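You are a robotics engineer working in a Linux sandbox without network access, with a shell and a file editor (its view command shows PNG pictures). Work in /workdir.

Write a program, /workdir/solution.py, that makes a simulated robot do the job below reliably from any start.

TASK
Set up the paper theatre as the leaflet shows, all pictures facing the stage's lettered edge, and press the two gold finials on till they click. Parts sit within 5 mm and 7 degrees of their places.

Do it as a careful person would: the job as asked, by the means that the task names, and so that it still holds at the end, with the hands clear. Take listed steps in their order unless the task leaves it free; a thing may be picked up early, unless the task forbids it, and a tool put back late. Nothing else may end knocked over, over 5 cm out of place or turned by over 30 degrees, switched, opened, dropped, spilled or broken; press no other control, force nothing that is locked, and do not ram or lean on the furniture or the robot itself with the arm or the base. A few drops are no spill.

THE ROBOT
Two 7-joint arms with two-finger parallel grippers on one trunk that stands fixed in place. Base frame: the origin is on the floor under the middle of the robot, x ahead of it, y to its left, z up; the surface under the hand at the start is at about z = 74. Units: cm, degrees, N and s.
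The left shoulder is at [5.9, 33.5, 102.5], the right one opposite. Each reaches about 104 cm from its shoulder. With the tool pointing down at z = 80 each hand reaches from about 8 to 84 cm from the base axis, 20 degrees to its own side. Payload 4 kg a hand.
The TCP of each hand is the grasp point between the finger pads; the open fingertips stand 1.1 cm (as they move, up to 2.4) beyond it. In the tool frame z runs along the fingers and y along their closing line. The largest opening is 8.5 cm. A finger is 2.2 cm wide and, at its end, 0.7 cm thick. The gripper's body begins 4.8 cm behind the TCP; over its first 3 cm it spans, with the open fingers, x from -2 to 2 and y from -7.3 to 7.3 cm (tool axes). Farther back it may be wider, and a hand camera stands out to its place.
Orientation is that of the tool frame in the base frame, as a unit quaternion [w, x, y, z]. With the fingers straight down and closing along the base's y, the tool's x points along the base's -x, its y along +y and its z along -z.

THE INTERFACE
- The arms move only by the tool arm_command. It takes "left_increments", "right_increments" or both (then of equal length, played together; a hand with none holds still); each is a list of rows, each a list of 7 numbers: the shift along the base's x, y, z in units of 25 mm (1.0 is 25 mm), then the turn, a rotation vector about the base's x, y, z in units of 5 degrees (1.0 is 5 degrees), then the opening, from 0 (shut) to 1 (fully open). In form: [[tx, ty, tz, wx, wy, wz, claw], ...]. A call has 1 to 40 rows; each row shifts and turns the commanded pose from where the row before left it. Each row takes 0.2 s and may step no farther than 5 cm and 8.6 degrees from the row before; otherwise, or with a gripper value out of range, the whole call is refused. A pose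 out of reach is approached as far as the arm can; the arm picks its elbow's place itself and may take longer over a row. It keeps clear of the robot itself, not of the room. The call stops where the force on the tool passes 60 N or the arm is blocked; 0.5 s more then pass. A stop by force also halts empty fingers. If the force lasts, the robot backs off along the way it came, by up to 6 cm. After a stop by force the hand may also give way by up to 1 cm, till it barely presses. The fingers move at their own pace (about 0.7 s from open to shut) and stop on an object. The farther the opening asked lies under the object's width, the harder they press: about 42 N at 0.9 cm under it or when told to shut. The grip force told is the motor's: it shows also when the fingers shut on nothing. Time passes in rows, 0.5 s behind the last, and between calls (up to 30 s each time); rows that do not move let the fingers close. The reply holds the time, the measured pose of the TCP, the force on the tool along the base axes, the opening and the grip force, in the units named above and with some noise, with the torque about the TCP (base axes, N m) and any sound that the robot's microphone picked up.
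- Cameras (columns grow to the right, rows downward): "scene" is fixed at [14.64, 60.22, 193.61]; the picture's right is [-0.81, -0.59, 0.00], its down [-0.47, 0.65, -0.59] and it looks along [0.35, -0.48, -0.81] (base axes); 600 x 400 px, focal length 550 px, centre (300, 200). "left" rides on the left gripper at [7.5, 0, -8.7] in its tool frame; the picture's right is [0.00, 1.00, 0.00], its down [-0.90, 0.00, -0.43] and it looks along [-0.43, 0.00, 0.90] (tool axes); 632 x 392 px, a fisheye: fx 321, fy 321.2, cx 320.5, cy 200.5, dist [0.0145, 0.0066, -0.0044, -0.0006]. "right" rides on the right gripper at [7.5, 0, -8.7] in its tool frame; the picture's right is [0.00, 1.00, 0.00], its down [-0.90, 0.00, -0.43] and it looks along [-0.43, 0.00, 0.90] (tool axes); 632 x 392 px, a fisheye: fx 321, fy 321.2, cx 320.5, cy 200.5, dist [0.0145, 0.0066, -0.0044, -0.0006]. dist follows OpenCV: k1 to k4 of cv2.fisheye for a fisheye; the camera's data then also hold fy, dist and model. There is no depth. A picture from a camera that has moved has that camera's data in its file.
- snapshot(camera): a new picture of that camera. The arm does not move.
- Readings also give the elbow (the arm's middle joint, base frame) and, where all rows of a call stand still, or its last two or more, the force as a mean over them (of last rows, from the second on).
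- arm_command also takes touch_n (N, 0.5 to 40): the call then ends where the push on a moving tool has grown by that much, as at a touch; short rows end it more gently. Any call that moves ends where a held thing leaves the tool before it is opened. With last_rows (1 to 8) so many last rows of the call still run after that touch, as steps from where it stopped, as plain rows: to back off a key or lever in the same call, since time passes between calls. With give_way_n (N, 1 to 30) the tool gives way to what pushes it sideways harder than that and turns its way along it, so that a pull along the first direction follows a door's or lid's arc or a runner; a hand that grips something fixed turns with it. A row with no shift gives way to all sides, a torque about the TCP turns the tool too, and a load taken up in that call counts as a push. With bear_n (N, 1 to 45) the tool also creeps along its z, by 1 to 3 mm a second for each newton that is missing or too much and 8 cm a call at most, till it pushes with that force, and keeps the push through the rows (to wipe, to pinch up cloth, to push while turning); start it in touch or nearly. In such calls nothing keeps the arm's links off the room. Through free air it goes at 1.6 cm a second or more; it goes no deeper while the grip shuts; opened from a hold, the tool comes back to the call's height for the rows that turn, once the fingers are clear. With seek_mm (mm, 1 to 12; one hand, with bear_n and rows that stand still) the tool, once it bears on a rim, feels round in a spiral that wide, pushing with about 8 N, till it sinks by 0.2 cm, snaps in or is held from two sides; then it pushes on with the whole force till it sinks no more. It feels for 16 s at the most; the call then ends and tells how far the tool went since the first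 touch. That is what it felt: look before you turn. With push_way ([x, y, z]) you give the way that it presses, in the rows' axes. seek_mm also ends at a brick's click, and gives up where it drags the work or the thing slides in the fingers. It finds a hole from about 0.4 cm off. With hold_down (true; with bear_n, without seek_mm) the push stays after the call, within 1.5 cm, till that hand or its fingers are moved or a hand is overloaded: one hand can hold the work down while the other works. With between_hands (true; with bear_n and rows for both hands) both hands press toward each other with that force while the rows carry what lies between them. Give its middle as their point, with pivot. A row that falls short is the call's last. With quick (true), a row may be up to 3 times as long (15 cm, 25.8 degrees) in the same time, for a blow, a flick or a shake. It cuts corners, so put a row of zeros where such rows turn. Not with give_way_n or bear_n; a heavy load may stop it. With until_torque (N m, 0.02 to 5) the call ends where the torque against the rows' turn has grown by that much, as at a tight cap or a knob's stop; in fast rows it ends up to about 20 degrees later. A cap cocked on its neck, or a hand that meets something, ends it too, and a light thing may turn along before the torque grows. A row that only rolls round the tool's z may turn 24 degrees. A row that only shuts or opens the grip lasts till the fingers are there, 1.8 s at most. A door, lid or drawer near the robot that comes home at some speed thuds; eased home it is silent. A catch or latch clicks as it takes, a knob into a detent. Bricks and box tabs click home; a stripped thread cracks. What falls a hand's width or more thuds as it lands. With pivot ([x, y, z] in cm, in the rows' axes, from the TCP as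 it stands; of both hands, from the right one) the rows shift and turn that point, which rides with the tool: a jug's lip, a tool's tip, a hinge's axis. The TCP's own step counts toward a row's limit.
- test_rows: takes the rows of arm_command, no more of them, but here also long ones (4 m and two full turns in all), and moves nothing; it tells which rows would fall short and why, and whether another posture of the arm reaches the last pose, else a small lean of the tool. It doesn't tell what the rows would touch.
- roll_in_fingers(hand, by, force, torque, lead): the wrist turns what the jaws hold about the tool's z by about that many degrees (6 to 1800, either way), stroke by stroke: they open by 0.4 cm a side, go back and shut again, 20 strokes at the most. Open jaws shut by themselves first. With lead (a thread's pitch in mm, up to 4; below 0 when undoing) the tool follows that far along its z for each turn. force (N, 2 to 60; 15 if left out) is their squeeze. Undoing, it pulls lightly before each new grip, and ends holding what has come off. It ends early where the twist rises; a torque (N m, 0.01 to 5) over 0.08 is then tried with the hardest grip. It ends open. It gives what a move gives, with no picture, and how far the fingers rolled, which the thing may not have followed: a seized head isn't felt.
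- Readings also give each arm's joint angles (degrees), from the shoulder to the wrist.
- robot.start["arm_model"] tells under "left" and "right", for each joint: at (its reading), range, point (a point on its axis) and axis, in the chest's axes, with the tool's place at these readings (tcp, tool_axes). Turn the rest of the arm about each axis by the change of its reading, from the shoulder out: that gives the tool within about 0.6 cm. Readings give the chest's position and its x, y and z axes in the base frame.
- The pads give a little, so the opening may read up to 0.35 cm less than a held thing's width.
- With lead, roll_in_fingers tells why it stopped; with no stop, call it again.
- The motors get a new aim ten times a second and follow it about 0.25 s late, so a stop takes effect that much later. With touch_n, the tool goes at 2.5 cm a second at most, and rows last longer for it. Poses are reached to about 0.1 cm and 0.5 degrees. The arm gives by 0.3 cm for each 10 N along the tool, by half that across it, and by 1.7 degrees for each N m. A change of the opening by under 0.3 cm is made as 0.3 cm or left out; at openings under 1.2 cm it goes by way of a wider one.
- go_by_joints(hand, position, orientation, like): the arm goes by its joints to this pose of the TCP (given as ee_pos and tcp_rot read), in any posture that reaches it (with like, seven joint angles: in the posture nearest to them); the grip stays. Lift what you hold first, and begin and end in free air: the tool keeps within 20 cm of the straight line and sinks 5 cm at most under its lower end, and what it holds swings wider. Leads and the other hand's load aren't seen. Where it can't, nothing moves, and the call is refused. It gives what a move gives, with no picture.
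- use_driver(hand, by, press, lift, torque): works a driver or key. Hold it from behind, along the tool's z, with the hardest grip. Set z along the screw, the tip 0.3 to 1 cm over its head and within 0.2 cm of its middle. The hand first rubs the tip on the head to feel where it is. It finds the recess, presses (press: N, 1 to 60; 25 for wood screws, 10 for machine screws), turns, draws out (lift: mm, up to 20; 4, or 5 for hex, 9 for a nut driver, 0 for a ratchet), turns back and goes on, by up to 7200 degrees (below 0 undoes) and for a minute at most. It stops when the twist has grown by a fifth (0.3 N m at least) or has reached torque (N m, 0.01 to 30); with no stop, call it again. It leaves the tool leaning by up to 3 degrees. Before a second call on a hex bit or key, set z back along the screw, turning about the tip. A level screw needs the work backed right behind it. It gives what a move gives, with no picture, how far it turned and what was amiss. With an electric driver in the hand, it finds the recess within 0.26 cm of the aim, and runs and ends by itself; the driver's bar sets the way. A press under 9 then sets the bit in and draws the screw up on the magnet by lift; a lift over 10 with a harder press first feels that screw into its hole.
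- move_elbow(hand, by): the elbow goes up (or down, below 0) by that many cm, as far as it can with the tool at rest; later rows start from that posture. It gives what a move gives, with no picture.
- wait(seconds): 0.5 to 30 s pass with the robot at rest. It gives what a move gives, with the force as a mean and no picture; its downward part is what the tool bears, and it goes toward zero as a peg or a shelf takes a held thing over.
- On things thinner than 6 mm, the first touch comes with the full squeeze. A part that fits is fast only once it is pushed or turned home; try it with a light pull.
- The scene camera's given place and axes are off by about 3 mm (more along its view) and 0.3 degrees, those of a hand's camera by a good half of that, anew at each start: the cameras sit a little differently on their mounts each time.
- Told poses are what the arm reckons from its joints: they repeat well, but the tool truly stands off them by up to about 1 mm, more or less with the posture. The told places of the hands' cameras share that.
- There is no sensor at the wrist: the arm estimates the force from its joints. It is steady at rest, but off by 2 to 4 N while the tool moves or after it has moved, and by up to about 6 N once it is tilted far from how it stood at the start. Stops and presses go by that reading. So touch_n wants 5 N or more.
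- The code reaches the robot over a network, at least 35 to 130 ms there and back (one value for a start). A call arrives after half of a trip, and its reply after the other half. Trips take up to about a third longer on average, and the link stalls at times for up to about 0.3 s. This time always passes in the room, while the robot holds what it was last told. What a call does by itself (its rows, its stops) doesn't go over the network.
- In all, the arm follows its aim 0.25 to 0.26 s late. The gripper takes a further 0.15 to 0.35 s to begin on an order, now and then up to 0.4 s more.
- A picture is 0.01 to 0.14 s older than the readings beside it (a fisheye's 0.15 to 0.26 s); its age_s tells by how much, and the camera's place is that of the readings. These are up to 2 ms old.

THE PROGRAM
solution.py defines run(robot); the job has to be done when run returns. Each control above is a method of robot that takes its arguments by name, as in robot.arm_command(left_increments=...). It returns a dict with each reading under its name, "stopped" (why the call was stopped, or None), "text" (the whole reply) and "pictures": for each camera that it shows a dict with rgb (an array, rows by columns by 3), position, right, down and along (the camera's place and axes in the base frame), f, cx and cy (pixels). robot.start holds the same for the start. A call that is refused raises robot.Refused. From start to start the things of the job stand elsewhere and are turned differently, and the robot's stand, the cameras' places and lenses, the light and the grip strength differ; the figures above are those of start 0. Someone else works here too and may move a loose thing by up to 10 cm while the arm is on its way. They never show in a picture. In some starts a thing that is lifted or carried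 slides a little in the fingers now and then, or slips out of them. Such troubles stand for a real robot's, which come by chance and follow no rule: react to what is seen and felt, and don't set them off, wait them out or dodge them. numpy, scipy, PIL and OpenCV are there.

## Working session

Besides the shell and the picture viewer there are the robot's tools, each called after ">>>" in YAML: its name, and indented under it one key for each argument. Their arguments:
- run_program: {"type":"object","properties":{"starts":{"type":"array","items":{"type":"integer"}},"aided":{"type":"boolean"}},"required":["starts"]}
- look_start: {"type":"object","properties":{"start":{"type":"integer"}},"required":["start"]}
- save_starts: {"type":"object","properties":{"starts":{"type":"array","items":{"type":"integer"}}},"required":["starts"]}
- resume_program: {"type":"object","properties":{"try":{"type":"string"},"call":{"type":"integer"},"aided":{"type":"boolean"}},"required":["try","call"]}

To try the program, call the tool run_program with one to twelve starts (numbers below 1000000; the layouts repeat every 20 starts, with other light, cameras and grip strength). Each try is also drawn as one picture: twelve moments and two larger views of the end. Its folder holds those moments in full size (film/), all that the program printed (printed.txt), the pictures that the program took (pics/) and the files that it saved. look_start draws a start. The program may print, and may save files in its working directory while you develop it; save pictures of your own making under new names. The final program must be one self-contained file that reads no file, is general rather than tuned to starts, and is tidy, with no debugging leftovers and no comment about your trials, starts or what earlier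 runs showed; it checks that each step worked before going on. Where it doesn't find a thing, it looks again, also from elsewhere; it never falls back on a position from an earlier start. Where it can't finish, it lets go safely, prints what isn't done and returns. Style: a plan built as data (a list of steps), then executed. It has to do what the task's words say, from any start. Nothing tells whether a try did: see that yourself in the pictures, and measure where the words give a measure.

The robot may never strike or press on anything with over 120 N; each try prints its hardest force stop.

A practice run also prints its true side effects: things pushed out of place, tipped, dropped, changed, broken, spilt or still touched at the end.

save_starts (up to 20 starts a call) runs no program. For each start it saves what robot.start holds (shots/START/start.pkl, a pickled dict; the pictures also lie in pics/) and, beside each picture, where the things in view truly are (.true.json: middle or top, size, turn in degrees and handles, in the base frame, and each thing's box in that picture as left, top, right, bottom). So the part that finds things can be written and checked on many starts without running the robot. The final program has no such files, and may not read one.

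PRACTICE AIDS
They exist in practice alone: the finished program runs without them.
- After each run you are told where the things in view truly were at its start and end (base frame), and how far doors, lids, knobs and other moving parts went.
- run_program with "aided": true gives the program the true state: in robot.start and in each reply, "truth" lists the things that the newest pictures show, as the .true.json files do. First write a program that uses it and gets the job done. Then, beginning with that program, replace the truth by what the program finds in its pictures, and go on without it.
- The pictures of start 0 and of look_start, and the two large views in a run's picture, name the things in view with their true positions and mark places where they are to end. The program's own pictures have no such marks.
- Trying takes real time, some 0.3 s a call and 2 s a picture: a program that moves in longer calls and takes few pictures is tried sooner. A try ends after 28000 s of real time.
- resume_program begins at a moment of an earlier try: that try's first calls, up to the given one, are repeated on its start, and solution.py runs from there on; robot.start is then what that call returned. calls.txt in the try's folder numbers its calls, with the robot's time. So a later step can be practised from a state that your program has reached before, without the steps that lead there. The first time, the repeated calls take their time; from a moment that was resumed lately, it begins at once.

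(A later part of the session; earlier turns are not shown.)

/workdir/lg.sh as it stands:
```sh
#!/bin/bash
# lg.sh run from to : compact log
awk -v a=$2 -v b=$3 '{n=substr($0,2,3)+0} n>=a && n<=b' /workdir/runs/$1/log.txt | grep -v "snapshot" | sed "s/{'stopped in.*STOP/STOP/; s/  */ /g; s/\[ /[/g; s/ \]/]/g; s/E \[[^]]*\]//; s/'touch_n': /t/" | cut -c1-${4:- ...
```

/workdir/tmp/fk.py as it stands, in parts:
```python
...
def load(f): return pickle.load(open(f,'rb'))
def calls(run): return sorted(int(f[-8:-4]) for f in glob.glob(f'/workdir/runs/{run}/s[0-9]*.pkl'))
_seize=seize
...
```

```bash
cd /workdir; cat > tmp/tr.py <<'E'
"""tr.py run name: where the thing truly was in the snapshots (changes only)"""
import sys,glob,pickle,numpy as np
run,name=sys.argv[1:3]; last=None
for f in sorted(glob.glob(f'/workdir/runs/{run}/s[0-9]*.pkl')):
    T=pickle.load(open(f,'rb'))['truth']; T=T if isinstance(T,list) else (T or {}).get('things',[])
    v=[(t['centre'],t['yaw'],t['tilt']) for t in T if name in t['name']]
    if v and (last is None or len(v)!=len(last) or any(np.abs(np.subtract(a[0],b[0])).max()>0.25 for a,b in zip(v,last))): print(f[-8:-4],v); last=v
    elif v: print(f[-8:-4],end=' ')
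E
python3 tmp/tr.py 027_start135 stage | cut -c1-200 | head; ./lg.sh 027_start135 91 166 150 | grep -v "gold_b\|TROUBLE the left hand can't" | awk 'NR<22 || NR>44'
```

```text
0007 [([63.2, -6.1, 75.5], -171.0, 0)]
0009 0010 0014 0017 0020 0023 0027 0030 0033 0036 0040 0043 0049 0066 0069 0072 0078 0096 [([62.7, -4.7, 75.5], -176.0, 0)]
0098 0099 0103 0106 0109 0112 0115 0118 0123 0126 0134 0140 0145 0148 0156 0163 0170 0172 0173 0177 0181 0184 0192 0208 0211 0214 0220 0228 0233 0236 0244 0250 0254 0257 0263 0270 0274 0277 0285 0291 
[91 219] go_b l 0 J [-15. 6. -4. 99. 0. 74. 131.] [40.02 40.02 105.01 60.26 -0.06 -0.1] F [1.8 1. -0.5] op 1.48 0.0  
[92 221] arm_ r 10 [52.04 -19. 103.99 -0.1 5.04 0.35] F [-0.1 -0.6 -0.1] op 8.51 0.0  
[93 224] arm_ l 10 [52.02 16.94 104.01 -0.22 5.16 0.12] F [0.4 1.3 0.5] op 1.48 0.0  
[94 226] arm_ l 1 [51.99 16.98 103.99 -0.22 5.16 0.12] F [0.7 1.2 0.6] op 8.47 0.2  
[99 228] STEP 4 set_part left fir tree cpu 204
[100 234] arm_ l 10 [40.02 39.96 104.99 60.26 0. 0.] F [1.1 0.6 0.3] op 8.47 0.0  
[101 236] arm_ r 5 [49.96 -17.75 95.33 -0.23 0.23 -0.11] F [1.3 0.4 0.6] op 8.51 0.1  
[104 239] arm_ r 7 [58.2 2.53 95.3 -0.23 0. -0.11] F [1.2 0. -0.7] op 8.51 0.0  
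[107 256] go_b r 0 J [11. 42. 3. 61. -2. 77. -158.] [64.18 -23.43 95.32 29.91 0. 0.] F [0.6 1.2 0.3] op 8.51 0.1  
[110 260] arm_ r 10 [59.81 -6.27 97.21 90.08 -19.87 0.01] F [2.1 -1.1 -0.1] op 8.51 0.1  
[112 261] fit measure_fallen fir tree share 0.09 n 17 moved [-0.12 -0.19 -0.07] [1.41 -1.68 1.9] at [67.18 29.46 74.33] -92.0 [(112, [55.9, -9.6, 82.2
[112 261] fit measure_fallen fir tree share 0.79 n 313 moved [0.01 0. 0.08] [0.2 -0.6 0.44] at [55.8 -9.54 75.88] -175.2 [(112, [55.9, -9.6, 82.2], -1
[112 261] fit measure_fallen fir tree share 0.16 n 63 moved [-1.05 0.26 -0.45] [1.57 7.89 5.68] at [56.95 -9.14 88.78] 179.0 [(112, [55.9, -9.6, 82.2]
[112 261] fit measure_fallen fir tree share 0.20 n 83 moved [0.47 0.31 -0.08] [1.39 -2.75 -2.22] at [52.01 -14.79 76.79] 2.7 [(112, [55.9, -9.6, 82.2]
[112 261] fit measure_fallen fir tree share 0.13 n 64 moved [-0.86 0.49 -0.23] [6.39 6.41 -1.85] at [50.78 -2.69 76.61] -174.5 [(112, [55.9, -9.6, 82.
[112 261] fit measure_fallen fir tree share 0.02 n 6 moved [0.09 0.2 -0.33] [-3.23 -0.31 0.07] at [52.74 -14.22 76.9] -103.7 [(112, [55.9, -9.6, 82.2]
[112 261] fit measure_fallen fir tree share 0.23 n 102 moved [0.58 -0.13 -0.08] [1.16 -4.12 1.73] at [55.23 -8.49 76.97] 27.9 [(112, [55.9, -9.6, 82.2
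[112 261] fit measure_fallen fir tree share 0.34 n 155 moved [0.25 0.36 0.57] [2.97 1.11 -6.81] at [72.6 -8.52 77.46] -70.7 [(112, [55.9, -9.6, 82.2],
[112 261] fit measure_fallen fir tree share 0.28 n 136 moved [-0.06 -0.14 -0.2] [2.77 -1.01 4.16] at [50.69 -6.73 76.96] -1.1 [(112, [55.9, -9.6, 82.2
[112 261] fit measure_fallen fir tree share 0.06 n 32 moved [-0.15 -0.11 -0.22] [-5.47 -3.49 -0.13] at [58.1 -18.96 74.14] -68.7 [(112, [55.9, -9.6, 8
[112 261] fit measure_fallen fir tree share 0.14 n 89 moved [-0.54 0.04 0.07] [-5.92 11.96 8.18] at [55.04 -7.61 77.09] -153.5 [(112, [55.9, -9.6, 82.
[112 261] fit measure_fallen fir tree share 0.32 n 58 moved [-0.22 -0.02 0.66] [-0.84 1.78 -2.75] at [55.56 -8.24 77.78] 85.2 [(112, [55.9, -9.6, 82.2
[112 261] fit measure_fallen fir tree share 0.24 n 43 moved [-0.33 0.08 0.13] [0.71 1.67 -6.06] at [61.15 -5.16 77.25] 97.9 [(112, [55.9, -9.6, 82.2],
[112 261] fit measure_fallen fir tree share 0.31 n 49 moved [-0.33 -0.22 -0.11] [0.42 2.02 5.76] at [61.25 -10.62 77.4] 94.4 [(112, [55.9, -9.6, 82.2]
[112 261] fit measure_fallen fir tree share 0.25 n 57 moved [-0.21 0.14 -0.21] [3.09 1.02 0.18] at [61.36 -10.55 77.27] 96.2 [(112, [55.9, -9.6, 82.2]
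[112 261] fit measure_fallen fir tree share 0.20 n 71 moved [-0.17 -0.2 -0.43] [3.85 2.04 1.83] at [63.76 -14.45 77.04] 106.1 [(112, [55.9, -9.6, 82.2
[112 261] fit measure_fallen fir tree share 0.16 n 34 moved [0.55 -0.2 -0.3] [4.81 -0.68 -2.27] at [49.05 -15.63 74.37] 100.6 [(112, [55.9, -9.6, 82.2
[112 261] fit measure_fallen fir tree share 0.12 n 26 moved [-0.07 0.15 -0.02] [4.95 -2.14 7.02] at [48.8 -14.44 78.01] 97.8 [(112, [55.9, -9.6, 82.2]
[112 261] fit measure_fallen fir tree share 0.26 n 83 moved [0.1 -0.16 -0.15] [-1.31 -4.06 -2.8] at [55.12 -11.5 77.8] 44.2 [(112, [55.9, -9.6, 82.2],
[112 261] fit measure_fallen fir tree share 0.07 n 25 moved [0.34 -0.03 -0.38] [4.72 5.06 -3.73] at [49.36 -16.78 77.99] 88.5 [(112, [55.9, -9.6, 82.2
[112 261] fit measure_fallen fir tree share 0.09 n 19 moved [-0.18 0.52 -0.25] [4.79 2.13 2.93] at [48.61 -17.85 76.] 106.8 [(112, [55.9, -9.6, 82.2],
[112 261] fit measure_fallen fir tree share 0.15 n 47 moved [0.34 0.35 0.03] [2.4 0.94 1.37] at [58.16 -22.99 75.98] 92.7 [(112, [55.9, -9.6, 82.2], -
[112 261] fit measure_fallen fir tree share 0.08 n 23 moved [0.06 0.21 0.16] [-0.25 4.03 4.25] at [48.9 -16.89 78.22] -107.0 [(112, [55.9, -9.6, 82.2]
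[112 261] fit measure_fallen fir tree share 0.22 n 61 moved [-0.54 -0.86 -0.06] [-7.85 2.44 1.9] at [48.94 -17.9 79.83] -103.4 [(112, [55.9, -9.6, 82.
[112 261] fit measure_fallen fir tree share 0.29 n 129 moved [-0.15 0.25 -0.14] [-0.8 -3.04 8.33] at [55.98 -13.37 80.42] 109.6 [(112, [55.9, -9.6, 82
[112 261] fit measure_fallen fir tree share 0.14 n 59 moved [0.32 -1.16 0.76] [-6.23 5.13 -3.13] at [49.3 -19.64 82.52] -86.1 [(112, [55.9, -9.6, 82.2
[112 261] fit measure_fallen fir tree share 0.12 n 35 moved [-0.45 0.09 0.1] [-2.77 -4.22 -1.91] at [48.91 -16.57 80.58] -79.8 [(112, [55.9, -9.6, 82.
[112 261] fit measure_fallen fir tree share 0.13 n 54 moved [0.41 -0.55 0.52] [-3.44 -4.46 -13.21] at [59.2 -16.8 82.63] -39.3 [(112, [55.9, -9.6, 82.
[112 261] fit measure_fallen fir tree share 0.24 n 65 moved [0.03 -0.16 -0.16] [-3.04 -0.59 15.17] at [58.75 -12.55 87.18] -110.6 [(112, [55.9, -9.6, 
[112 261] fit measure_fallen fir tree share 0.11 n 45 moved [-0.13 -1.44 0.48] [-1. -8.1 5.17] at [49.4 -17.46 83.75] -91.2 [(112, [55.9, -9.6, 82.2],
[112 261] fit measure_fallen fir tree share 0.22 n 89 moved [0.18 -0.75 -0.29] [-5.43 -0.13 2.41] at [64.61 -14.82 87.2] -79.0 [(112, [55.9, -9.6, 82.
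[112 261] fit measure_fallen fir tree share 0.25 n 70 moved [0.17 -0.4 -0.01] [-3.13 -4.18 -5.68] at [61.15 -7.2 89.21] -70.2 [(112, [55.9, -9.6, 82.2
[112 261] fit measure_fallen fir tree share 0.33 n 46 moved [0.61 -0.7 0.54] [-1.51 -2.02 -1.48] at [61.77 -7.68 88.58] -90.5 [(112, [55.9, -9.6, 82.2
[112 261] fit measure_fallen fir tree share 0.25 n 41 moved [0.36 -0. -0.47] [-1.07 -6.34 -0.24] at [60.56 -7.61 89.62] -83.8 [(112, [55.9, -9.6, 82.2
[112 261] fit measure_fallen fir tree share 0.37 n 84 moved [0.75 0.04 0.15] [-0.06 -6.82 -7.19] at [61.13 -8.03 89.31] -84.8 [(112, [55.9, -9.6, 82.2
[112 261] fit measure_fallen fir tree share 0.30 n 70 moved [0.02 0.2 0.23] [6.15 -2.54 -5.61] at [60.79 -7.36 89.08] -78.2 [(112, [55.9, -9.6, 82.2],
[112 261] fit measure_fallen fir tree share 0.19 n 81 moved [0.37 -0.36 0.31] [-8.14 -3.87 -12.54] at [60.43 -5.24 89.08] -63.7 [(112, [55.9, -9.6, 82
[112 261] fit measure_fallen fir tree share 0.15 n 43 moved [0.13 -0.29 0.08] [0.21 -6.09 1.49] at [47.6 -10.23 84.27] -77.7 [(112, [55.9, -9.6, 82.2]
[112 261] fit measure_fallen fir tree share 0.27 n 60 moved [-0.11 -0.23 0.05] [-0.51 0.97 -0.45] at [64.91 -7.56 86.21] -83.4 [(112, [55.9, -9.6, 82.
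[112 261] fit measure_fallen fir tree share 0.25 n 71 moved [0.44 -0.88 0.14] [-8.97 -0.08 -3.39] at [64.3 -5.07 87.4] -95.9 [(112, [55.9, -9.6, 82.2]
[112 261] fit measure_fallen fir tree share 0.21 n 52 moved [0.05 -0.12 0.26] [-0.69 -1.24 -3.48] at [47.81 -3.41 80.37] -77.3 [(112, [55.9, -9.6, 82.
[112 261] fit measure_fallen fir tree share 0.16 n 45 moved [-0.42 -0.15 0.19] [0.88 -4.59 3.92] at [52.67 -17.96 82.72] 109.2 [(112, [55.9, -9.6, 82.
[112 261] fit measure_fallen fir tree share 0.24 n 35 moved [0.39 -0.63 0.02] [-0.31 -1.12 -13.06] at [49.2 -0.98 82.69] -67.9 [(112, [55.9, -9.6, 82.
[112 261] fit measure_fallen fir tree share 0.06 n 8 moved [0.01 -0.15 0.17] [0.38 -0.06 0.03] at [47.73 -2.37 77.11] -84.3 [(112, [55.9, -9.6, 82.2],
[112 261] fit measure_fallen fir tree share 0.18 n 48 moved [0.2 -0.61 -0.33] [-2.13 -0.99 -3.16] at [47.86 -8.35 79.06] -51.9 [(112, [55.9, -9.6, 82.
[112 261] fit measure_fallen fir tree share 0.26 n 78 moved [-0.01 -0.13 -0.19] [-1.08 2.34 -3.74] at [55.95 -1.2 80.13] -46.4 [(112, [55.9, -9.6, 82.
[112 261] fit measure_fallen fir tree share 0.25 n 62 moved [0.26 -0.45 -0.49] [0.86 -1.24 -3.03] at [47.99 -5.15 76.01] 85.6 [(112, [55.9, -9.6, 82.2
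[112 261] fit measure_fallen fir tree share 0.23 n 37 moved [-0.03 0.37 -0.37] [1.22 -6.76 -13.34] at [48.24 -0.55 78.76] 37.4 [(112, [55.9, -9.6, 82.
[112 261] fit measure_fallen fir tree share 0.17 n 26 moved [-0.07 -0.3 -0.14] [0.13 -3.25 1.04] at [54.09 -8.93 78.8] 108.0 [(112, [55.9, -9.6, 82.2]
[112 261] fit measure_fallen fir tree share 0.17 n 68 moved [0.38 -0.17 -0.48] [1.32 -3.09 -4.1] at [59.01 1.26 78.11] 41.4 [(112, [55.9, -9.6, 82.2],
[112 261] fit measure_fallen fir tree share 0.09 n 27 moved [-0.23 -0.32 0.01] [1.66 -2.38 -1.09] at [48.06 -3.44 74.99] 86.2 [(112, [55.9, -9.6, 82.2
[112 261] fit measure_fallen fir tree share 0.02 n 6 moved [0.27 0.07 -0.18] [1.67 3.24 -0.68] at [48.47 -7.78 78.23] 95.1 [(112, [55.9, -9.6, 82.2], 
[112 261] fit measure_fallen fir tree share 0.20 n 46 moved [-0.28 -0.29 -1.02] [0.21 -1.64 -11.47] at [53.9 -8. 76.64] 83.3 [(112, [55.9, -9.6, 82.2]
[112 261] fit measure_fallen fir tree share 0.29 n 45 moved [0.14 -0.25 -0.58] [-2.34 -2.03 3.99] at [58.16 0.95 77.21] 108.5 [(112, [55.9, -9.6, 82.2
[112 261] fit measure_fallen fir tree share 0.20 n 47 moved [0.13 0.23 0.16] [4.17 -6.39 -0.63] at [62.63 -2.51 77.89] 87.0 [(112, [55.9, -9.6, 82.2],
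[112 261] fit measure_fallen fir tree share 0.19 n 121 moved [0.32 -0.27 0.09] [-6.86 -2.56 -1.04] at [55.64 -4.15 77.37] -174.7 [(112, [55.9, -9.6, 8
[112 261] fit measure_fallen fir tree share 0.08 n 47 moved [0.05 0.41 0.18] [2.38 -0.74 -3.35] at [51.59 -13.46 76.94] -41.9 [(112, [55.9, -9.6, 82.2
[112 261] fit measure_fallen fir tree share 0.13 n 65 moved [-0.2 0.3 0.01] [4.62 3.64 -7.71] at [55.47 -6.13 76.91] -176.1 [(112, [55.9, -9.6, 82.2],
[112 261] fit measure_fallen fir tree share 0.06 n 20 moved [0.17 -0.34 0.17] [-3.57 -0. 2.09] at [62.63 -22.07 74.9] 37.6 [(112, [55.9, -9.6, 82.2], 
[112 261] fit measure_fallen fir tree share 0.04 n 28 moved [-0.14 -0.68 -0.04] [1.95 -1.53 -2.] at [46.91 -13.15 78.14] 4.4 [(112, [55.9, -9.6, 82.2]
[112 261] fit measure_fallen fir tree share 0.08 n 53 moved [-0.89 0.03 0.03] [3.15 5.21 -6.4] at [61.52 -16.66 78.09] 107.3 [(112, [55.9, -9.6, 82.2]
[112 261] fit measure_fallen fir tree share 0.06 n 33 moved [-0.1 0.28 0.35] [-4.61 3.85 2.52] at [46.05 -17.41 78.68] -15.7 [(112, [55.9, -9.6, 82.2]
[112 261] fit measure_fallen fir tree share 0.02 n 9 moved [0.39 0.56 -0.01] [-4.16 -0.76 -6.5] at [49.11 -18.78 75.41] -72.7 [(112, [55.9, -9.6, 82.2
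[112 261] fit measure_fallen fir tree share 0.09 n 55 moved [0.6 -0.04 -0.21] [0.33 -8.68 -3.26] at [58.36 -12.74 78.7] 145.4 [(112, [55.9, -9.6, 82.2
[112 261] fit measure_fallen fir tree share 0.05 n 26 moved [-0.3 -0.01 -0.05] [2.34 -2.22 1.71] at [49.16 -17.96 81.15] -95.2 [(112, [55.9, -9.6, 82.
[112 261] fit measure_fallen fir tree share 0.05 n 26 moved [0.07 0.02 -0.06] [-0.11 -4.72 7.73] at [49.76 -17.36 80.11] -104.9 [(112, [55.9, -9.6, 82
[112 261] fit measure_fallen fir tree share 0.05 n 24 moved [-0.11 -0.41 0.34] [2.04 2.44 -0.48] at [66.34 -17.49 80.31] 61.7 [(112, [55.9, -9.6, 82.2
[112 261] fit measure_fallen fir tree share 0.05 n 26 moved [-0.29 -0.09 -0.44] [1.7 3.01 -0.41] at [70.6 -14.55 83.11] 106.1 [(112, [55.9, -9.6, 82.2
[112 261] fit measure_fallen fir tree share 0.06 n 32 moved [-0.02 -0.8 -0.21] [1.45 5.37 0.34] at [70.09 -12.45 83.46] 119.8 [(112, [55.9, -9.6, 82.2
[112 261] fit measure_fallen fir tree share 0.09 n 57 moved [0.29 0.53 -0.04] [0.9 1.81 -17.87] at [58.22 -14.03 82.39] 127.2 [(112, [55.9, -9.6, 82.2
[112 261] fit measure_fallen fir tree share 0.06 n 25 moved [-0.42 0.04 -0.34] [-3.49 3.78 -2.58] at [59.3 -16.7 80.22] 110.4 [(112, [55.9, -9.6, 82.2
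[112 261] fit measure_fallen fir tree share 0.07 n 35 moved [-0.5 -0.07 -0.49] [0.85 -4.7 -4.2] at [49.43 -18.3 80.33] -48.5 [(112, [55.9, -9.6, 82.2]
[112 261] fit measure_fallen fir tree share 0.06 n 28 moved [-0.07 0.31 0.49] [1.61 -0.86 -1.18] at [60.22 -14.61 79.79] 137.8 [(112, [55.9, -9.6, 82.
[112 261] fit measure_fallen fir tree share 0.12 n 80 moved [-0.46 0.36 0.2] [-0.08 6.16 2.75] at [54.33 -7.82 78.44] -150.2 [(112, [55.9, -9.6, 82.2]
[112 261] fit measure_fallen fir tree share 0.04 n 25 moved [-0.14 0.2 -0.26] [1.95 3.22 -1.05] at [47.85 -19.76 75.77] -2.6 [(112, [55.9, -9.6, 82.2]
[112 261] fit measure_fallen fir tree share 0.02 n 9 moved [-0.15 -0.18 -0.14] [2. -2.21 0.4] at [52.04 -18.18 76.05] -74.9 [(112, [55.9, -9.6, 82.2],
[112 261] fit measure_fallen fir tree share 0.05 n 34 moved [-0.18 0.05 -0.49] [-4.93 2.31 -3.85] at [61.13 -21.12 74.51] -8.9 [(112, [55.9, -9.6, 82.
[112 261] fit measure_fallen fir tree share 0.14 n 86 moved [-0.95 0.26 0.26] [0.11 8.87 2.52] at [54.59 -10.99 77.27] 21.4 [(112, [55.9, -9.6, 82.2],
[112 261] fit measure_fallen fir tree share 0.14 n 67 moved [-0.6 0.79 -0.43] [4.17 4.82 0.1] at [55.18 -8.29 76.72] -168.5 [(112, [55.9, -9.6, 82.2],
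[112 261] fit measure_fallen fir tree share 0.32 n 199 moved [-0.64 -0.05 -0.04] [1.21 2.79 -4.95] at [55.81 -13.44 77.05] 174.6 [(112, [55.9, -9.6, 8
[112 261] fit measure_fallen fir tree share 0.30 n 153 moved [0.01 -0.25 -0.14] [-4.21 3. -5.08] at [56.71 -13.32 76.84] -177.6 [(112, [55.9, -9.6, 82
[112 261] fit measure_fallen fir tree share 0.23 n 143 moved [0.05 0.13 0.17] [-1.86 2.7 -2.33] at [50.46 -9.83 77.33] 160.3 [(112, [55.9, -9.6, 82.2]
[112 261] fit measure_fallen fir tree share 0.27 n 172 moved [-0.03 0.51 0.01] [8.48 -0.17 -2.88] at [56.61 -12.1 78.04] 177.9 [(112, [55.9, -9.6, 82.
[112 261] fit measure_fallen fir tree share 0.24 n 92 moved [0.19 0.57 0.05] [3.07 -0.62 8.44] at [68.21 -3.32 78.] -79.9 [(112, [55.9, -9.6, 82.2], -
[112 261] fit measure_fallen fir tree share 0.24 n 151 moved [0.21 -0.03 0.22] [1.65 -2.23 -5.41] at [57.37 -11.3 77.65] -178.0 [(112, [55.9, -9.6, 82
[112 261] fit measure_fallen fir tree share 0.28 n 116 moved [-0.11 -0.08 -0.41] [0.11 -1.88 -0.45] at [58.79 -12.16 79.11] 111.4 [(112, [55.9, -9.6, 
[112 261] fit measure_fallen fir tree share 0.29 n 141 moved [0.44 0.49 -0.57] [5.01 -1.48 -2.96] at [65.23 -9.71 79.13] -88.0 [(112, [55.9, -9.6, 82.
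[112 261] fit measure_fallen fir tree share 0.33 n 68 moved [0.09 0.33 0.28] [2.94 0.66 -1.64] at [70.05 -4.89 79.26] -61.0 [(112, [55.9, -9.6, 82.2],
[112 261] fit measure_fallen fir tree share 0.33 n 101 moved [0.21 -0.2 0.01] [-5.14 -2.89 -5.57] at [69.34 -7.19 82.88] -63.1 [(112, [55.9, -9.6, 82.
[112 261] fit measure_fallen fir tree share 0.25 n 163 moved [-0.09 -0.01 -0.15] [-3.4 -1.27 -0.72] at [51.85 -6.28 82.61] 7.5 [(112, [55.9, -9.6, 82.
[112 261] fit measure_fallen fir tree share 0.26 n 150 moved [0.12 -0.02 0.06] [5.23 -0.14 6.38] at [53.7 -2.22 83.03] -12.1 [(112, [55.9, -9.6, 82.2]
[112 261] fit measure_fallen fir tree share 0.28 n 162 moved [0.2 0.23 0.15] [-1.47 -2.21 4.9] at [56.07 -16.32 85.8] -177.0 [(112, [55.9, -9.6, 82.2]
[112 261] fit measure_fallen fir tree share 0.27 n 127 moved [0.31 1.03 -0.15] [8.4 -0.86 -7.82] at [55.24 -16. 86.59] -174.7 [(112, [55.9, -9.6, 82.2
[112 261] fit measure_fallen fir tree share 0.27 n 170 moved [-0.08 -0.11 -0.18] [-4.29 4.16 2.89] at [55.9 -8.97 82.78] 13.2 [(112, [55.9, -9.6, 82.2
[112 261] fit measure_fallen fir tree share 0.11 n 69 moved [0.24 -0.19 -0.6] [1.95 -3.29 -6.82] at [47.89 -18.51 81.55] 89.1 [(112, [55.9, -9.6, 82.2
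[112 261] fit measure_fallen fir tree share 0.22 n 128 moved [0.08 0.31 -0.26] [2.56 -1.14 0.41] at [52.78 -13.23 83.68] 94.4 [(112, [55.9, -9.6, 82.2
[112 261] fit measure_fallen fir tree share 0.29 n 170 moved [0.11 0.71 -0.09] [6.29 -2.44 11.] at [51.14 -6.64 83.11] -43.0 [(112, [55.9, -9.6, 82.2]
[112 261] fit measure_fallen fir tree share 0.28 n 147 moved [0.1 0.05 0.12] [3.29 -5.44 1.28] at [52.99 -10.1 79.12] 86.3 [(112, [55.9, -9.6, 82.2], 
[112 261] fit measure_fallen fir tree share 0.28 n 165 moved [-0.2 -0.3 0.14] [-6.76 2.49 2.27] at [53.02 -9.85 78.66] 89.8 [(112, [55.9, -9.6, 82.2],
[112 261] fit measure_fallen fir tree share 0.24 n 121 moved [0.07 -0.12 0.22] [1.22 -3.05 0.19] at [54.81 -10.2 78.98] 97.7 [(112, [55.9, -9.6, 82.2]
[112 261] fit measure_fallen fir tree share 0.24 n 128 moved [-0.19 -0.02 0.14] [1.01 -2.51 3.48] at [54.8 -10.53 77.76] 108.1 [(112, [55.9, -9.6, 82.
[112 261] fit measure_fallen fir tree share 0.28 n 175 moved [-0.29 -0.25 -0.12] [-3.93 2.73 -2.32] at [53.63 -9.46 77.42] 85.2 [(112, [55.9, -9.6, 82
[112 261] fit measure_fallen fir tree share 0.24 n 154 moved [0.29 0.2 -0.05] [-1.04 2.14 -2.3] at [57.82 -14.58 78.05] -147.2 [(112, [55.9, -9.6, 82.
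[112 261] fit measure_fallen fir tree share 0.07 n 11 moved [-0.1 0.09 0.] [0.27 -0.97 0.09] at [66.5 -14.38 77.08] 32.5 [(112, [55.9, -9.6, 82.2], -1
[112 261] fit measure_fallen fir tree share 0.07 n 30 moved [-0.01 -0.94 0.19] [1.39 -0.11 0.33] at [60.84 -13.19 77.65] 8.3 [(112, [55.9, -9.6, 82.2]
[112 261] fit measure_fallen fir tree share 0.14 n 54 moved [0.02 -0.22 0.24] [0.1 3.68 8.22] at [60.37 -10.82 77.43] 22.3 [(112, [55.9, -9.6, 82.2], 
[112 261] fit measure_fallen fir tree share 0.07 n 29 moved [-0.07 0.04 0.28] [1.64 1.27 -0.06] at [55.6 -11.81 78.06] 2.6 [(112, [55.9, -9.6, 82.2], 
[112 261] fit measure_fallen fir tree share 0.12 n 30 moved [-0.51 -0.46 -0.39] [0.63 0.25 -3.82] at [50.17 -25.98 75.1] 7.0 [(112, [55.9, -9.6, 82.2]
[112 261] fit measure_fallen fir tree share 0.15 n 72 moved [0.03 0.77 0.13] [6.61 -3.41 -6.84] at [55.71 -16.25 75.15] -10.1 [(112, [55.9, -9.6, 82.2
[112 261] fit measure_fallen fir tree share 0.11 n 52 moved [0.16 0.07 -0.1] [3.92 -2.4 2.49] at [53.42 -8.93 79.58] -106.6 [(112, [55.9, -9.6, 82.2],
[112 261] fit measure_fallen fir tree share 0.07 n 30 moved [0.07 -0.07 -0.2] [-5.87 2.92 -0.44] at [51.15 -5.99 79.72] -89.5 [(112, [55.9, -9.6, 82.2
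[112 261] fit measure_fallen fir tree share 0.26 n 76 moved [-0.7 -0.35 -0.06] [-3.92 4.82 -0.4] at [71.29 -12.41 80.53] 41.7 [(112, [55.9, -9.6, 82.2
[112 261] fit measure_fallen fir tree share 0.07 n 29 moved [-0.06 -0.35 -0.08] [0.01 -3.32 -1.3] at [54.06 -3.08 85.37] -147.7 [(112, [55.9, -9.6, 82
[112 261] fit measure_fallen fir tree share 0.09 n 33 moved [0.1 0.11 0.45] [3.04 10.95 -2.79] at [57.64 -12.18 84.74] -123.2 [(112, [55.9, -9.6, 82.2
[112 261] fit measure_fallen fir tree share 0.10 n 34 moved [0.04 0.04 -0.07] [-2.55 1.27 5.32] at [56.54 -5.39 85.16] 177.4 [(112, [55.9, -9.6, 82.2]
[112 261] fit measure_fallen fir tree share 0.05 n 23 moved [0.02 -0.52 0.06] [-1.4 5.5 4.63] at [62.35 -3.66 88.77] 141.7 [(112, [55.9, -9.6, 82.2], 
[112 261] fit measure_fallen fir tree share 0.04 n 10 moved [-0.1 0.27 -0.22] [-0.32 2.5 -0.43] at [63.24 -3.29 88.73] 139.5 [(112, [55.9, -9.6, 82.2]
[112 261] fit measure_fallen fir tree share 0.03 n 9 moved [-0.37 -0.22 -0.12] [3.35 -3.38 0.3] at [59.73 -4.96 88.82] -138.9 [(112, [55.9, -9.6, 82.2
[112 261] fit measure_fallen fir tree share 0.24 n 45 moved [-0.57 0.17 0.42] [-0.9 6.12 -5.46] at [65.31 -8.11 84.65] -173.9 [(112, [55.9, -9.6, 82.2
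[112 261] fit measure_fallen fir tree share 0.09 n 33 moved [-0.74 -0.22 0.56] [-4.8 3.07 0.12] at [65.09 -10.51 84.59] 133.4 [(112, [55.9, -9.6, 82.2
[112 261] fit measure_fallen fir tree share 0.11 n 35 moved [0.1 0.33 0.01] [2.4 1.35 0.96] at [65.52 -8.36 85.29] 173.4 [(112, [55.9, -9.6, 82.2], -1
[112 261] fit measure_fallen fir tree share 0.10 n 50 moved [0.32 0.16 -0.35] [4.57 1.91 -0.43] at [66.2 -9.6 79.9] 100.8 [(112, [55.9, -9.6, 82.2], -
[112 261] fit measure_fallen fir tree share 0.11 n 37 moved [0.06 0.3 -0.18] [-2.68 2.78 -2.06] at [71.9 -14.66 76.6] 90.0 [(112, [55.9, -9.6, 82.2], 
[112 261] fit measure_fallen fir tree share 0.05 n 22 moved [-0.3 0.38 0.01] [-3.4 -3.47 0.62] at [69.43 -15.78 76.24] 98.9 [(112, [55.9, -9.6, 82.2],
[112 261] fit measure_fallen fir tree share 0.12 n 72 moved [0.36 1. -0.53] [4.76 -4.29 12.6] at [57.13 -16.39 77.54] -34.7 [(112, [55.9, -9.6, 82.2],
[112 261] fit measure_fallen fir tree share 0.12 n 53 moved [-0.13 -0.42 0.8] [1.2 1.62 -2.23] at [58.84 -9.55 78.63] 24.9 [(112, [55.9, -9.6, 82.2], 
[112 261] fit measure_fallen fir tree share 0.09 n 19 moved [0.14 -0.43 0.16] [1.14 -0.12 0.65] at [65.63 -8.73 78.39] 21.4 [(112, [55.9, -9.6, 82.2],
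[112 261] fit measure_fallen fir tree share 0.30 n 97 moved [0.47 0.22 0.25] [2.43 -3.44 4.12] at [57.23 -11.24 77.43] -133.6 [(112, [55.9, -9.6, 82.2
[112 261] fit measure_fallen fir tree share 0.27 n 119 moved [0.37 -1.01 -0.82] [-5.26 -1.71 9.8] at [51.97 -6.98 75.98] -15.3 [(112, [55.9, -9.6, 82.
[112 261] fit measure_fallen fir tree share 0.27 n 119 moved [-0.63 0.05 0.29] [-2.87 3.05 4.26] at [55.24 -10.61 77.4] 149.1 [(112, [55.9, -9.6, 82.2
[112 261] fit measure_fallen fir tree share 0.10 n 23 moved [0.14 -0.1 -0.18] [-0.65 -0.75 -1.8] at [59.76 -5.63 77.6] -62.0 [(112, [55.9, -9.6, 82.2]
[112 261] fit measure_fallen fir tree share 0.26 n 77 moved [0.32 -0.59 -0.27] [-5.19 -4.91 -4.49] at [60.24 -15.1 77.24] 164.6 [(112, [55.9, -9.6, 82
[112 261] fit measure_fallen fir tree share 0.27 n 127 moved [-0.18 -0.01 0.22] [0.48 1.05 -4.39] at [52.37 -10.08 78.1] 32.0 [(112, [55.9, -9.6, 82.2
[112 261] fit measure_fallen fir tree share 0.28 n 50 moved [0.11 -0.69 -0.44] [-0.32 -0.48 -12.77] at [69.82 -14.87 76.39] -89.2 [(112, [55.9, -9.6, 
[112 261] fit measure_fallen fir tree share 0.28 n 117 moved [-0.23 0.19 -0.02] [-0.78 2.2 -1.68] at [52.9 -10.58 80.04] 104.3 [(112, [55.9, -9.6, 82.
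[112 261] fit measure_fallen fir tree share 0.19 n 89 moved [0.78 -0.18 -0.17] [-2.85 -2.46 6.19] at [62.57 -18.23 78.61] -138.8 [(112, [55.9, -9.6, 8
[112 261] fit measure_fallen fir tree share 0.19 n 56 moved [0.41 -0.73 0.31] [-0.82 -1.31 0.03] at [50.49 -12.88 84.4] 126.5 [(112, [55.9, -9.6, 82.2
[112 261] fit measure_fallen fir tree share 0.32 n 95 moved [0.51 -0.74 -0.15] [-7.6 -1.3 -2.79] at [71.44 -9.25 84.64] -46.3 [(112, [55.9, -9.6, 82.2
[112 261] fit measure_fallen fir tree share 0.25 n 117 moved [-0.04 0.12 0.03] [1.98 0.42 -3.92] at [58.45 -13.78 85.2] -83.6 [(112, [55.9, -9.6, 82.2
[112 261] fit measure_fallen fir tree share 0.26 n 145 moved [0.22 -0.29 0.18] [0.75 -0.69 2.83] at [57.16 -9.8 88.36] 1.1 [(112, [55.9, -9.6, 82.2], 
[112 261] fit measure_fallen fir tree share 0.30 n 97 moved [-0.08 -0.19 -0.09] [-3.94 -2.07 -8.36] at [54.99 -10.71 88.64] 50.8 [(112, [55.9, -9.6, 8
[112 261] fit measure_fallen fir tree share 0.32 n 70 moved [0.03 0.43 -0.37] [2.1 -1.03 -4.98] at [68.32 -7.89 89.14] -63.7 [(112, [55.9, -9.6, 82.2]
[112 261] fit measure_fallen fir tree share 0.29 n 80 moved [0.5 0.42 0.5] [1.88 -2.44 -1.02] at [68.89 -3.9 85.52] -119.8 [(112, [55.9, -9.6, 82.2], 
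[112 261] fit measure_fallen fir tree share 0.39 n 95 moved [-0.18 -0.43 0.22] [2.82 -3.87 -0.62] at [68.49 -7.96 84.94] -137.1 [(112, [55.9, -9.6, 82
[112 261] fit measure_fallen fir tree share 0.22 n 96 moved [-0. -0.33 0.07] [-3.04 1.46 -8.79] at [60.78 -9.15 83.88] 2.9 [(112, [55.9, -9.6, 82.2], 
[112 261] fit measure_fallen fir tree share 0.25 n 114 moved [0.11 0.34 0.17] [3.72 -3.07 -2.58] at [51.46 -11.21 79.89] 86.9 [(112, [55.9, -9.6, 82.2
[112 261] fit measure_fallen fir tree share 0.09 n 43 moved [0.29 0.47 -0.12] [5.75 7.41 0.64] at [48.94 -16.41 80.1] -158.1 [(112, [55.9, -9.6, 82.2]
[112 261] fit measure_fallen fir tree share 0.05 n 22 moved [0.16 0.12 0.07] [4.15 3.27 -0.46] at [47.62 -17.01 79.85] -177.4 [(112, [55.9, -9.6, 82.2
[112 261] fit measure_fallen fir tree share 0.27 n 91 moved [0.03 -0.34 0.18] [-1.44 -0.49 3.82] at [53.89 -10.38 78.04] 119.7 [(112, [55.9, -9.6, 82.
[112 261] fit measure_fallen fir tree share 0.24 n 44 moved [0.08 -1.13 -0.29] [-4.68 -0.25 -2.5] at [64.61 -8.74 77.47] -7.6 [(112, [55.9, -9.6, 82.2
[112 261] fit measure_fallen fir tree share 0.26 n 104 moved [0.4 0.48 0.42] [-0.15 -2.08 1.91] at [53.75 -10.02 78.75] 108.3 [(112, [55.9, -9.6, 82.2
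[113 293] arm_ r 9 [52.26 -12.55 86.32 89.84 -0.16 -0.] F [0.3 -0.5 0.6] op 8.51 0.0  
[116 297] arm_ r 13 [44.9 -5.44 84.22 89.57 -20.03 0.09] F [2.2 0.1 0.2] op 8.51 0.0  
[118 298] fit find_fallen fir tree share 0.79 n 402 moved [-0.02 -0.01 0.01] [-0.2 0.48 -0.25] at [55.82 -9.53 75.9] -175.4 [(118, [55.9, -9.6, 82.2],
[118 298] STEP 5 set_part right apple tree cpu 287
[119 300] arm_ r 1 [44.9 -5.45 84.22 89.57 -20.03 0.09] F [2.1 0.1 0.2] op 1.48 0.1  
[120 302] arm_ r 3 [44.9 -5.47 88.25 89.57 -20.03 0.09] F [0.9 -0.8 -0.3] op 1.48 0.1  
[121 315] go_b r 0 J [-6. 36. -2. 79. 1. 65. 94.] [59.2 -37.28 92.06 -89.35 0.24 0.08] F [0.3 -0.4 -0.7] op 1.48 0.0  
[123 316] fit track slab share 0.78 n 544 moved [-0.03 0.05 0.] [0. 0. 0.02] at [65.16 -38.1 75.6] -89.1 
[123 316] fit measure apple tree share 0.84 n 157 moved [-0.01 0.01 0.01] [0.82 -0.01 -0.] at [74.04 -29.45 74.41] -89.1 [(123, [73.9, -29.5, 80.7], -
[124 319] arm_ r 8 [73.88 -29.6 88.91 -89.18 -10.05 0.89] F [1.1 -0.3 0.7] op 1.48 0.1  
[126 320] fit check_unmoved slab share 0.98 n 100 moved [-0.01 0.03 0.] [0. 0. 0.] at [65.19 -38.09 75.6] -89.1 
[127 323] arm_ r 4 {t12} [73.89 -29.59 84.69 -89.18 -10.05 0.89] F [0.5 -0.6 0.5] op 1.48 0.0  
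[128 324] arm_ r 1 [73.88 -29.59 84.7 -89.18 -10.05 0.89] F [0.4 -0.5 0.6] op 0.27 33.3  
[129 325] arm_ r 3 [73.87 -29.58 86.77 -89.18 -10.05 0.89] F [0.6 -0.3 -0.5] op 0.27 33.3  
[130 326] arm_ r 3 [73.9 -29.54 90.84 -89.19 -10.13 0.97] F [1.2 1.1 1.] op 0.27 33.0  
[131 333] go_b r 0 J [22. 51. 0. 52. 3. 67. -18.] [70.05 -8.47 90.8 -175.51 -10.11 -0.06] F [0.4 -0.3 -0.4] op 0.27 32.9  
[132 334] arm_ r 3 [70. -8.48 88.25 -175.51 -10.11 -0.06] F [0.3 -0.4 -0.9] op 0.27 32.1  
[134 335] fit track slab share 0.89 n 131 moved [0. -0.06 0.] [0. 0. 0.01] at [62.65 -4.6 77.] -175.6 
[135 336] arm_ r 4 [70.01 -8.36 87.74 -175.51 -10.11 -0.06] F [0.1 -0.2 0.8] op 0.27 32.2  
[136 338] arm_ r 7 {t8} [70.07 -8.41 86.13 -175.53 -10.1 0.17] F [0.6 -2. 2.2] op 0.27 32.9  
[137 340] arm_ r 1 [70.02 -8.33 86.04 -175.52 -10.11 0.05] F [0.8 -0.2 0.2] op 1.48 0.0  
[138 344] arm_ r 14 [61.74 3.47 90.27 -175.64 0.11 -0.] F [1.9 0. 0.2] op 1.48 0.0  
[140 345] fit track slab share 0.61 n 400 moved [0.01 0.06 0.] [0. 0. -0.14] at [62.64 -4.65 77.] -175.8 
[140 345] fit measure apple tree share 0.92 n 173 moved [0.01 -0.11 0.23] [0.08 0.3 0.02] at [70.13 -8.35 76.03] -175.7 [(140, [70.2, -8.5, 82.1], -17
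[140 345] STEP 6 set_part left backdrop cpu 289
[141 353] go_b r 0 J [-7. 4. -1. 102. -0. 74. 126.] [38.96 -35.99 105. -60.1 -0.11 0.2] F [0.8 0.6 0.2] op 1.48 0.1  
[142 355] arm_ l 1 [40.01 39.97 105. 60.1 0.1 -0.06] F [0. 0.7 -0.5] op 1.48 0.1  
[143 359] arm_ l 8 [60.49 29.35 92.34 86.27 -20.22 0.16] F [1.2 0.7 0.8] op 1.48 0.0  
[145 360] fit track slab share 0.87 n 326 moved [0.03 0.07 0.] [0. 0. -0.04] at [64.14 25. 75.6] -93.9 
[145 360] fit measure backdrop share 0.85 n 252 moved [0. -0.05 0.01] [-0.24 -0.09 -0.1] at [75.06 24.25 74.41] -94.0 [(145, [75.1, 24.3, 82.6], -94.0
[146 365] arm_ l 10 [75.07 24.15 92.87 85.75 9.91 -0.28] F [-0.1 0.4 0.7] op 1.48 0.1  
[148 366] fit check_unmoved slab share 1.00 n 85 moved [0.08 -0.04 0.] [0. 0. 0.] at [64.09 24.93 75.6] -93.9 
[149 369] arm_ l 4 {t12} [75.1 24.18 88.75 85.79 9.81 0.28] F [0.1 0.4 1.3] op 1.48 0.1  
[150 370] arm_ l 1 [75.12 24.18 88.75 86.12 9.82 0.25] F [0.2 0.2 1.3] op 0.27 32.6  
[151 372] arm_ l 3 [75.14 24.15 90.74 86.28 9.82 0.24] F [0.2 0.2 0.3] op 0.27 32.8  
[152 378] arm_ l 11 [59.13 24.15 106.68 86.13 10.13 0.42] F [0.7 0.8 -0.2] op 0.27 33.5  
[153 380] go_b l 0 J [52. 40. -1. 45. 9. 89. 124.] [47.19 -12.81 106.73 4.38 9.87 0.08] F [0.7 0.8 0.3] op 0.27 32.6  
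[154 384] arm_ l 11 [63.12 -12.82 92.31 4.25 9.76 -0.02] F [1.1 0. 1.3] op 0.27 32.5  
[156 385] fit track slab share 1.00 n 180 moved [0.02 0.16 0.] [0. 0. 0.12] at [62.63 -4.82 77.] -175.6 
[157 386] arm_ l 4 [63.17 -12.93 91.74 4.25 9.76 -0.02] F [0.6 0.2 0.9] op 0.27 32.3  
[158 388] arm_ l 7 {t8} [63.17 -12.88 90.14 4.25 9.76 -0.02] F [0.8 0.3 1.5] op 0.27 32.5  
[159 389] arm_ l 1 [63.18 -12.95 90.03 4.25 9.76 -0.02] F [0.8 0.1 1.6] op 1.48 0.1  
[160 391] arm_ l 7 [63.13 -12.91 97.09 3.76 11.67 -1.54] F [0.3 0.4 0.2] op 1.48 0.0  
[161 405] go_b l 0 J [35. 53. 1. 38. -17. 76. -126.] [60.41 -14.94 97.94 -85.92 20.23 0.26] F [3. -1.5 0.4] op 1.48 0.1  
[163 406] fit track slab share 0.25 n 104 moved [-0.09 0.09 0.] [0. 0. -0.46] at [62.73 -4.91 77.] -176.1 
[163 406] TROUBLE the stage isn't where it was seen
[164 420] go_b l 0 J [-14. 6. -2. 100. 0. 74. 132.] [39.98 40. 104.98 60.26 0.08 -0.31] F [0.2 -0.1 1.1] op 1.48 0.1  
[165 423] arm_ r 10 [52. -19. 104.01 0.1 5.04 -0.23] F [0.5 -0.8 -0.3] op 1.48 0.0  
[166 425] arm_ r 1 [51.99 -19.01 104.02 0.1 5.04 -0.23] F [0.4 -0.7 -0.3] op 8.51 0.1  
```

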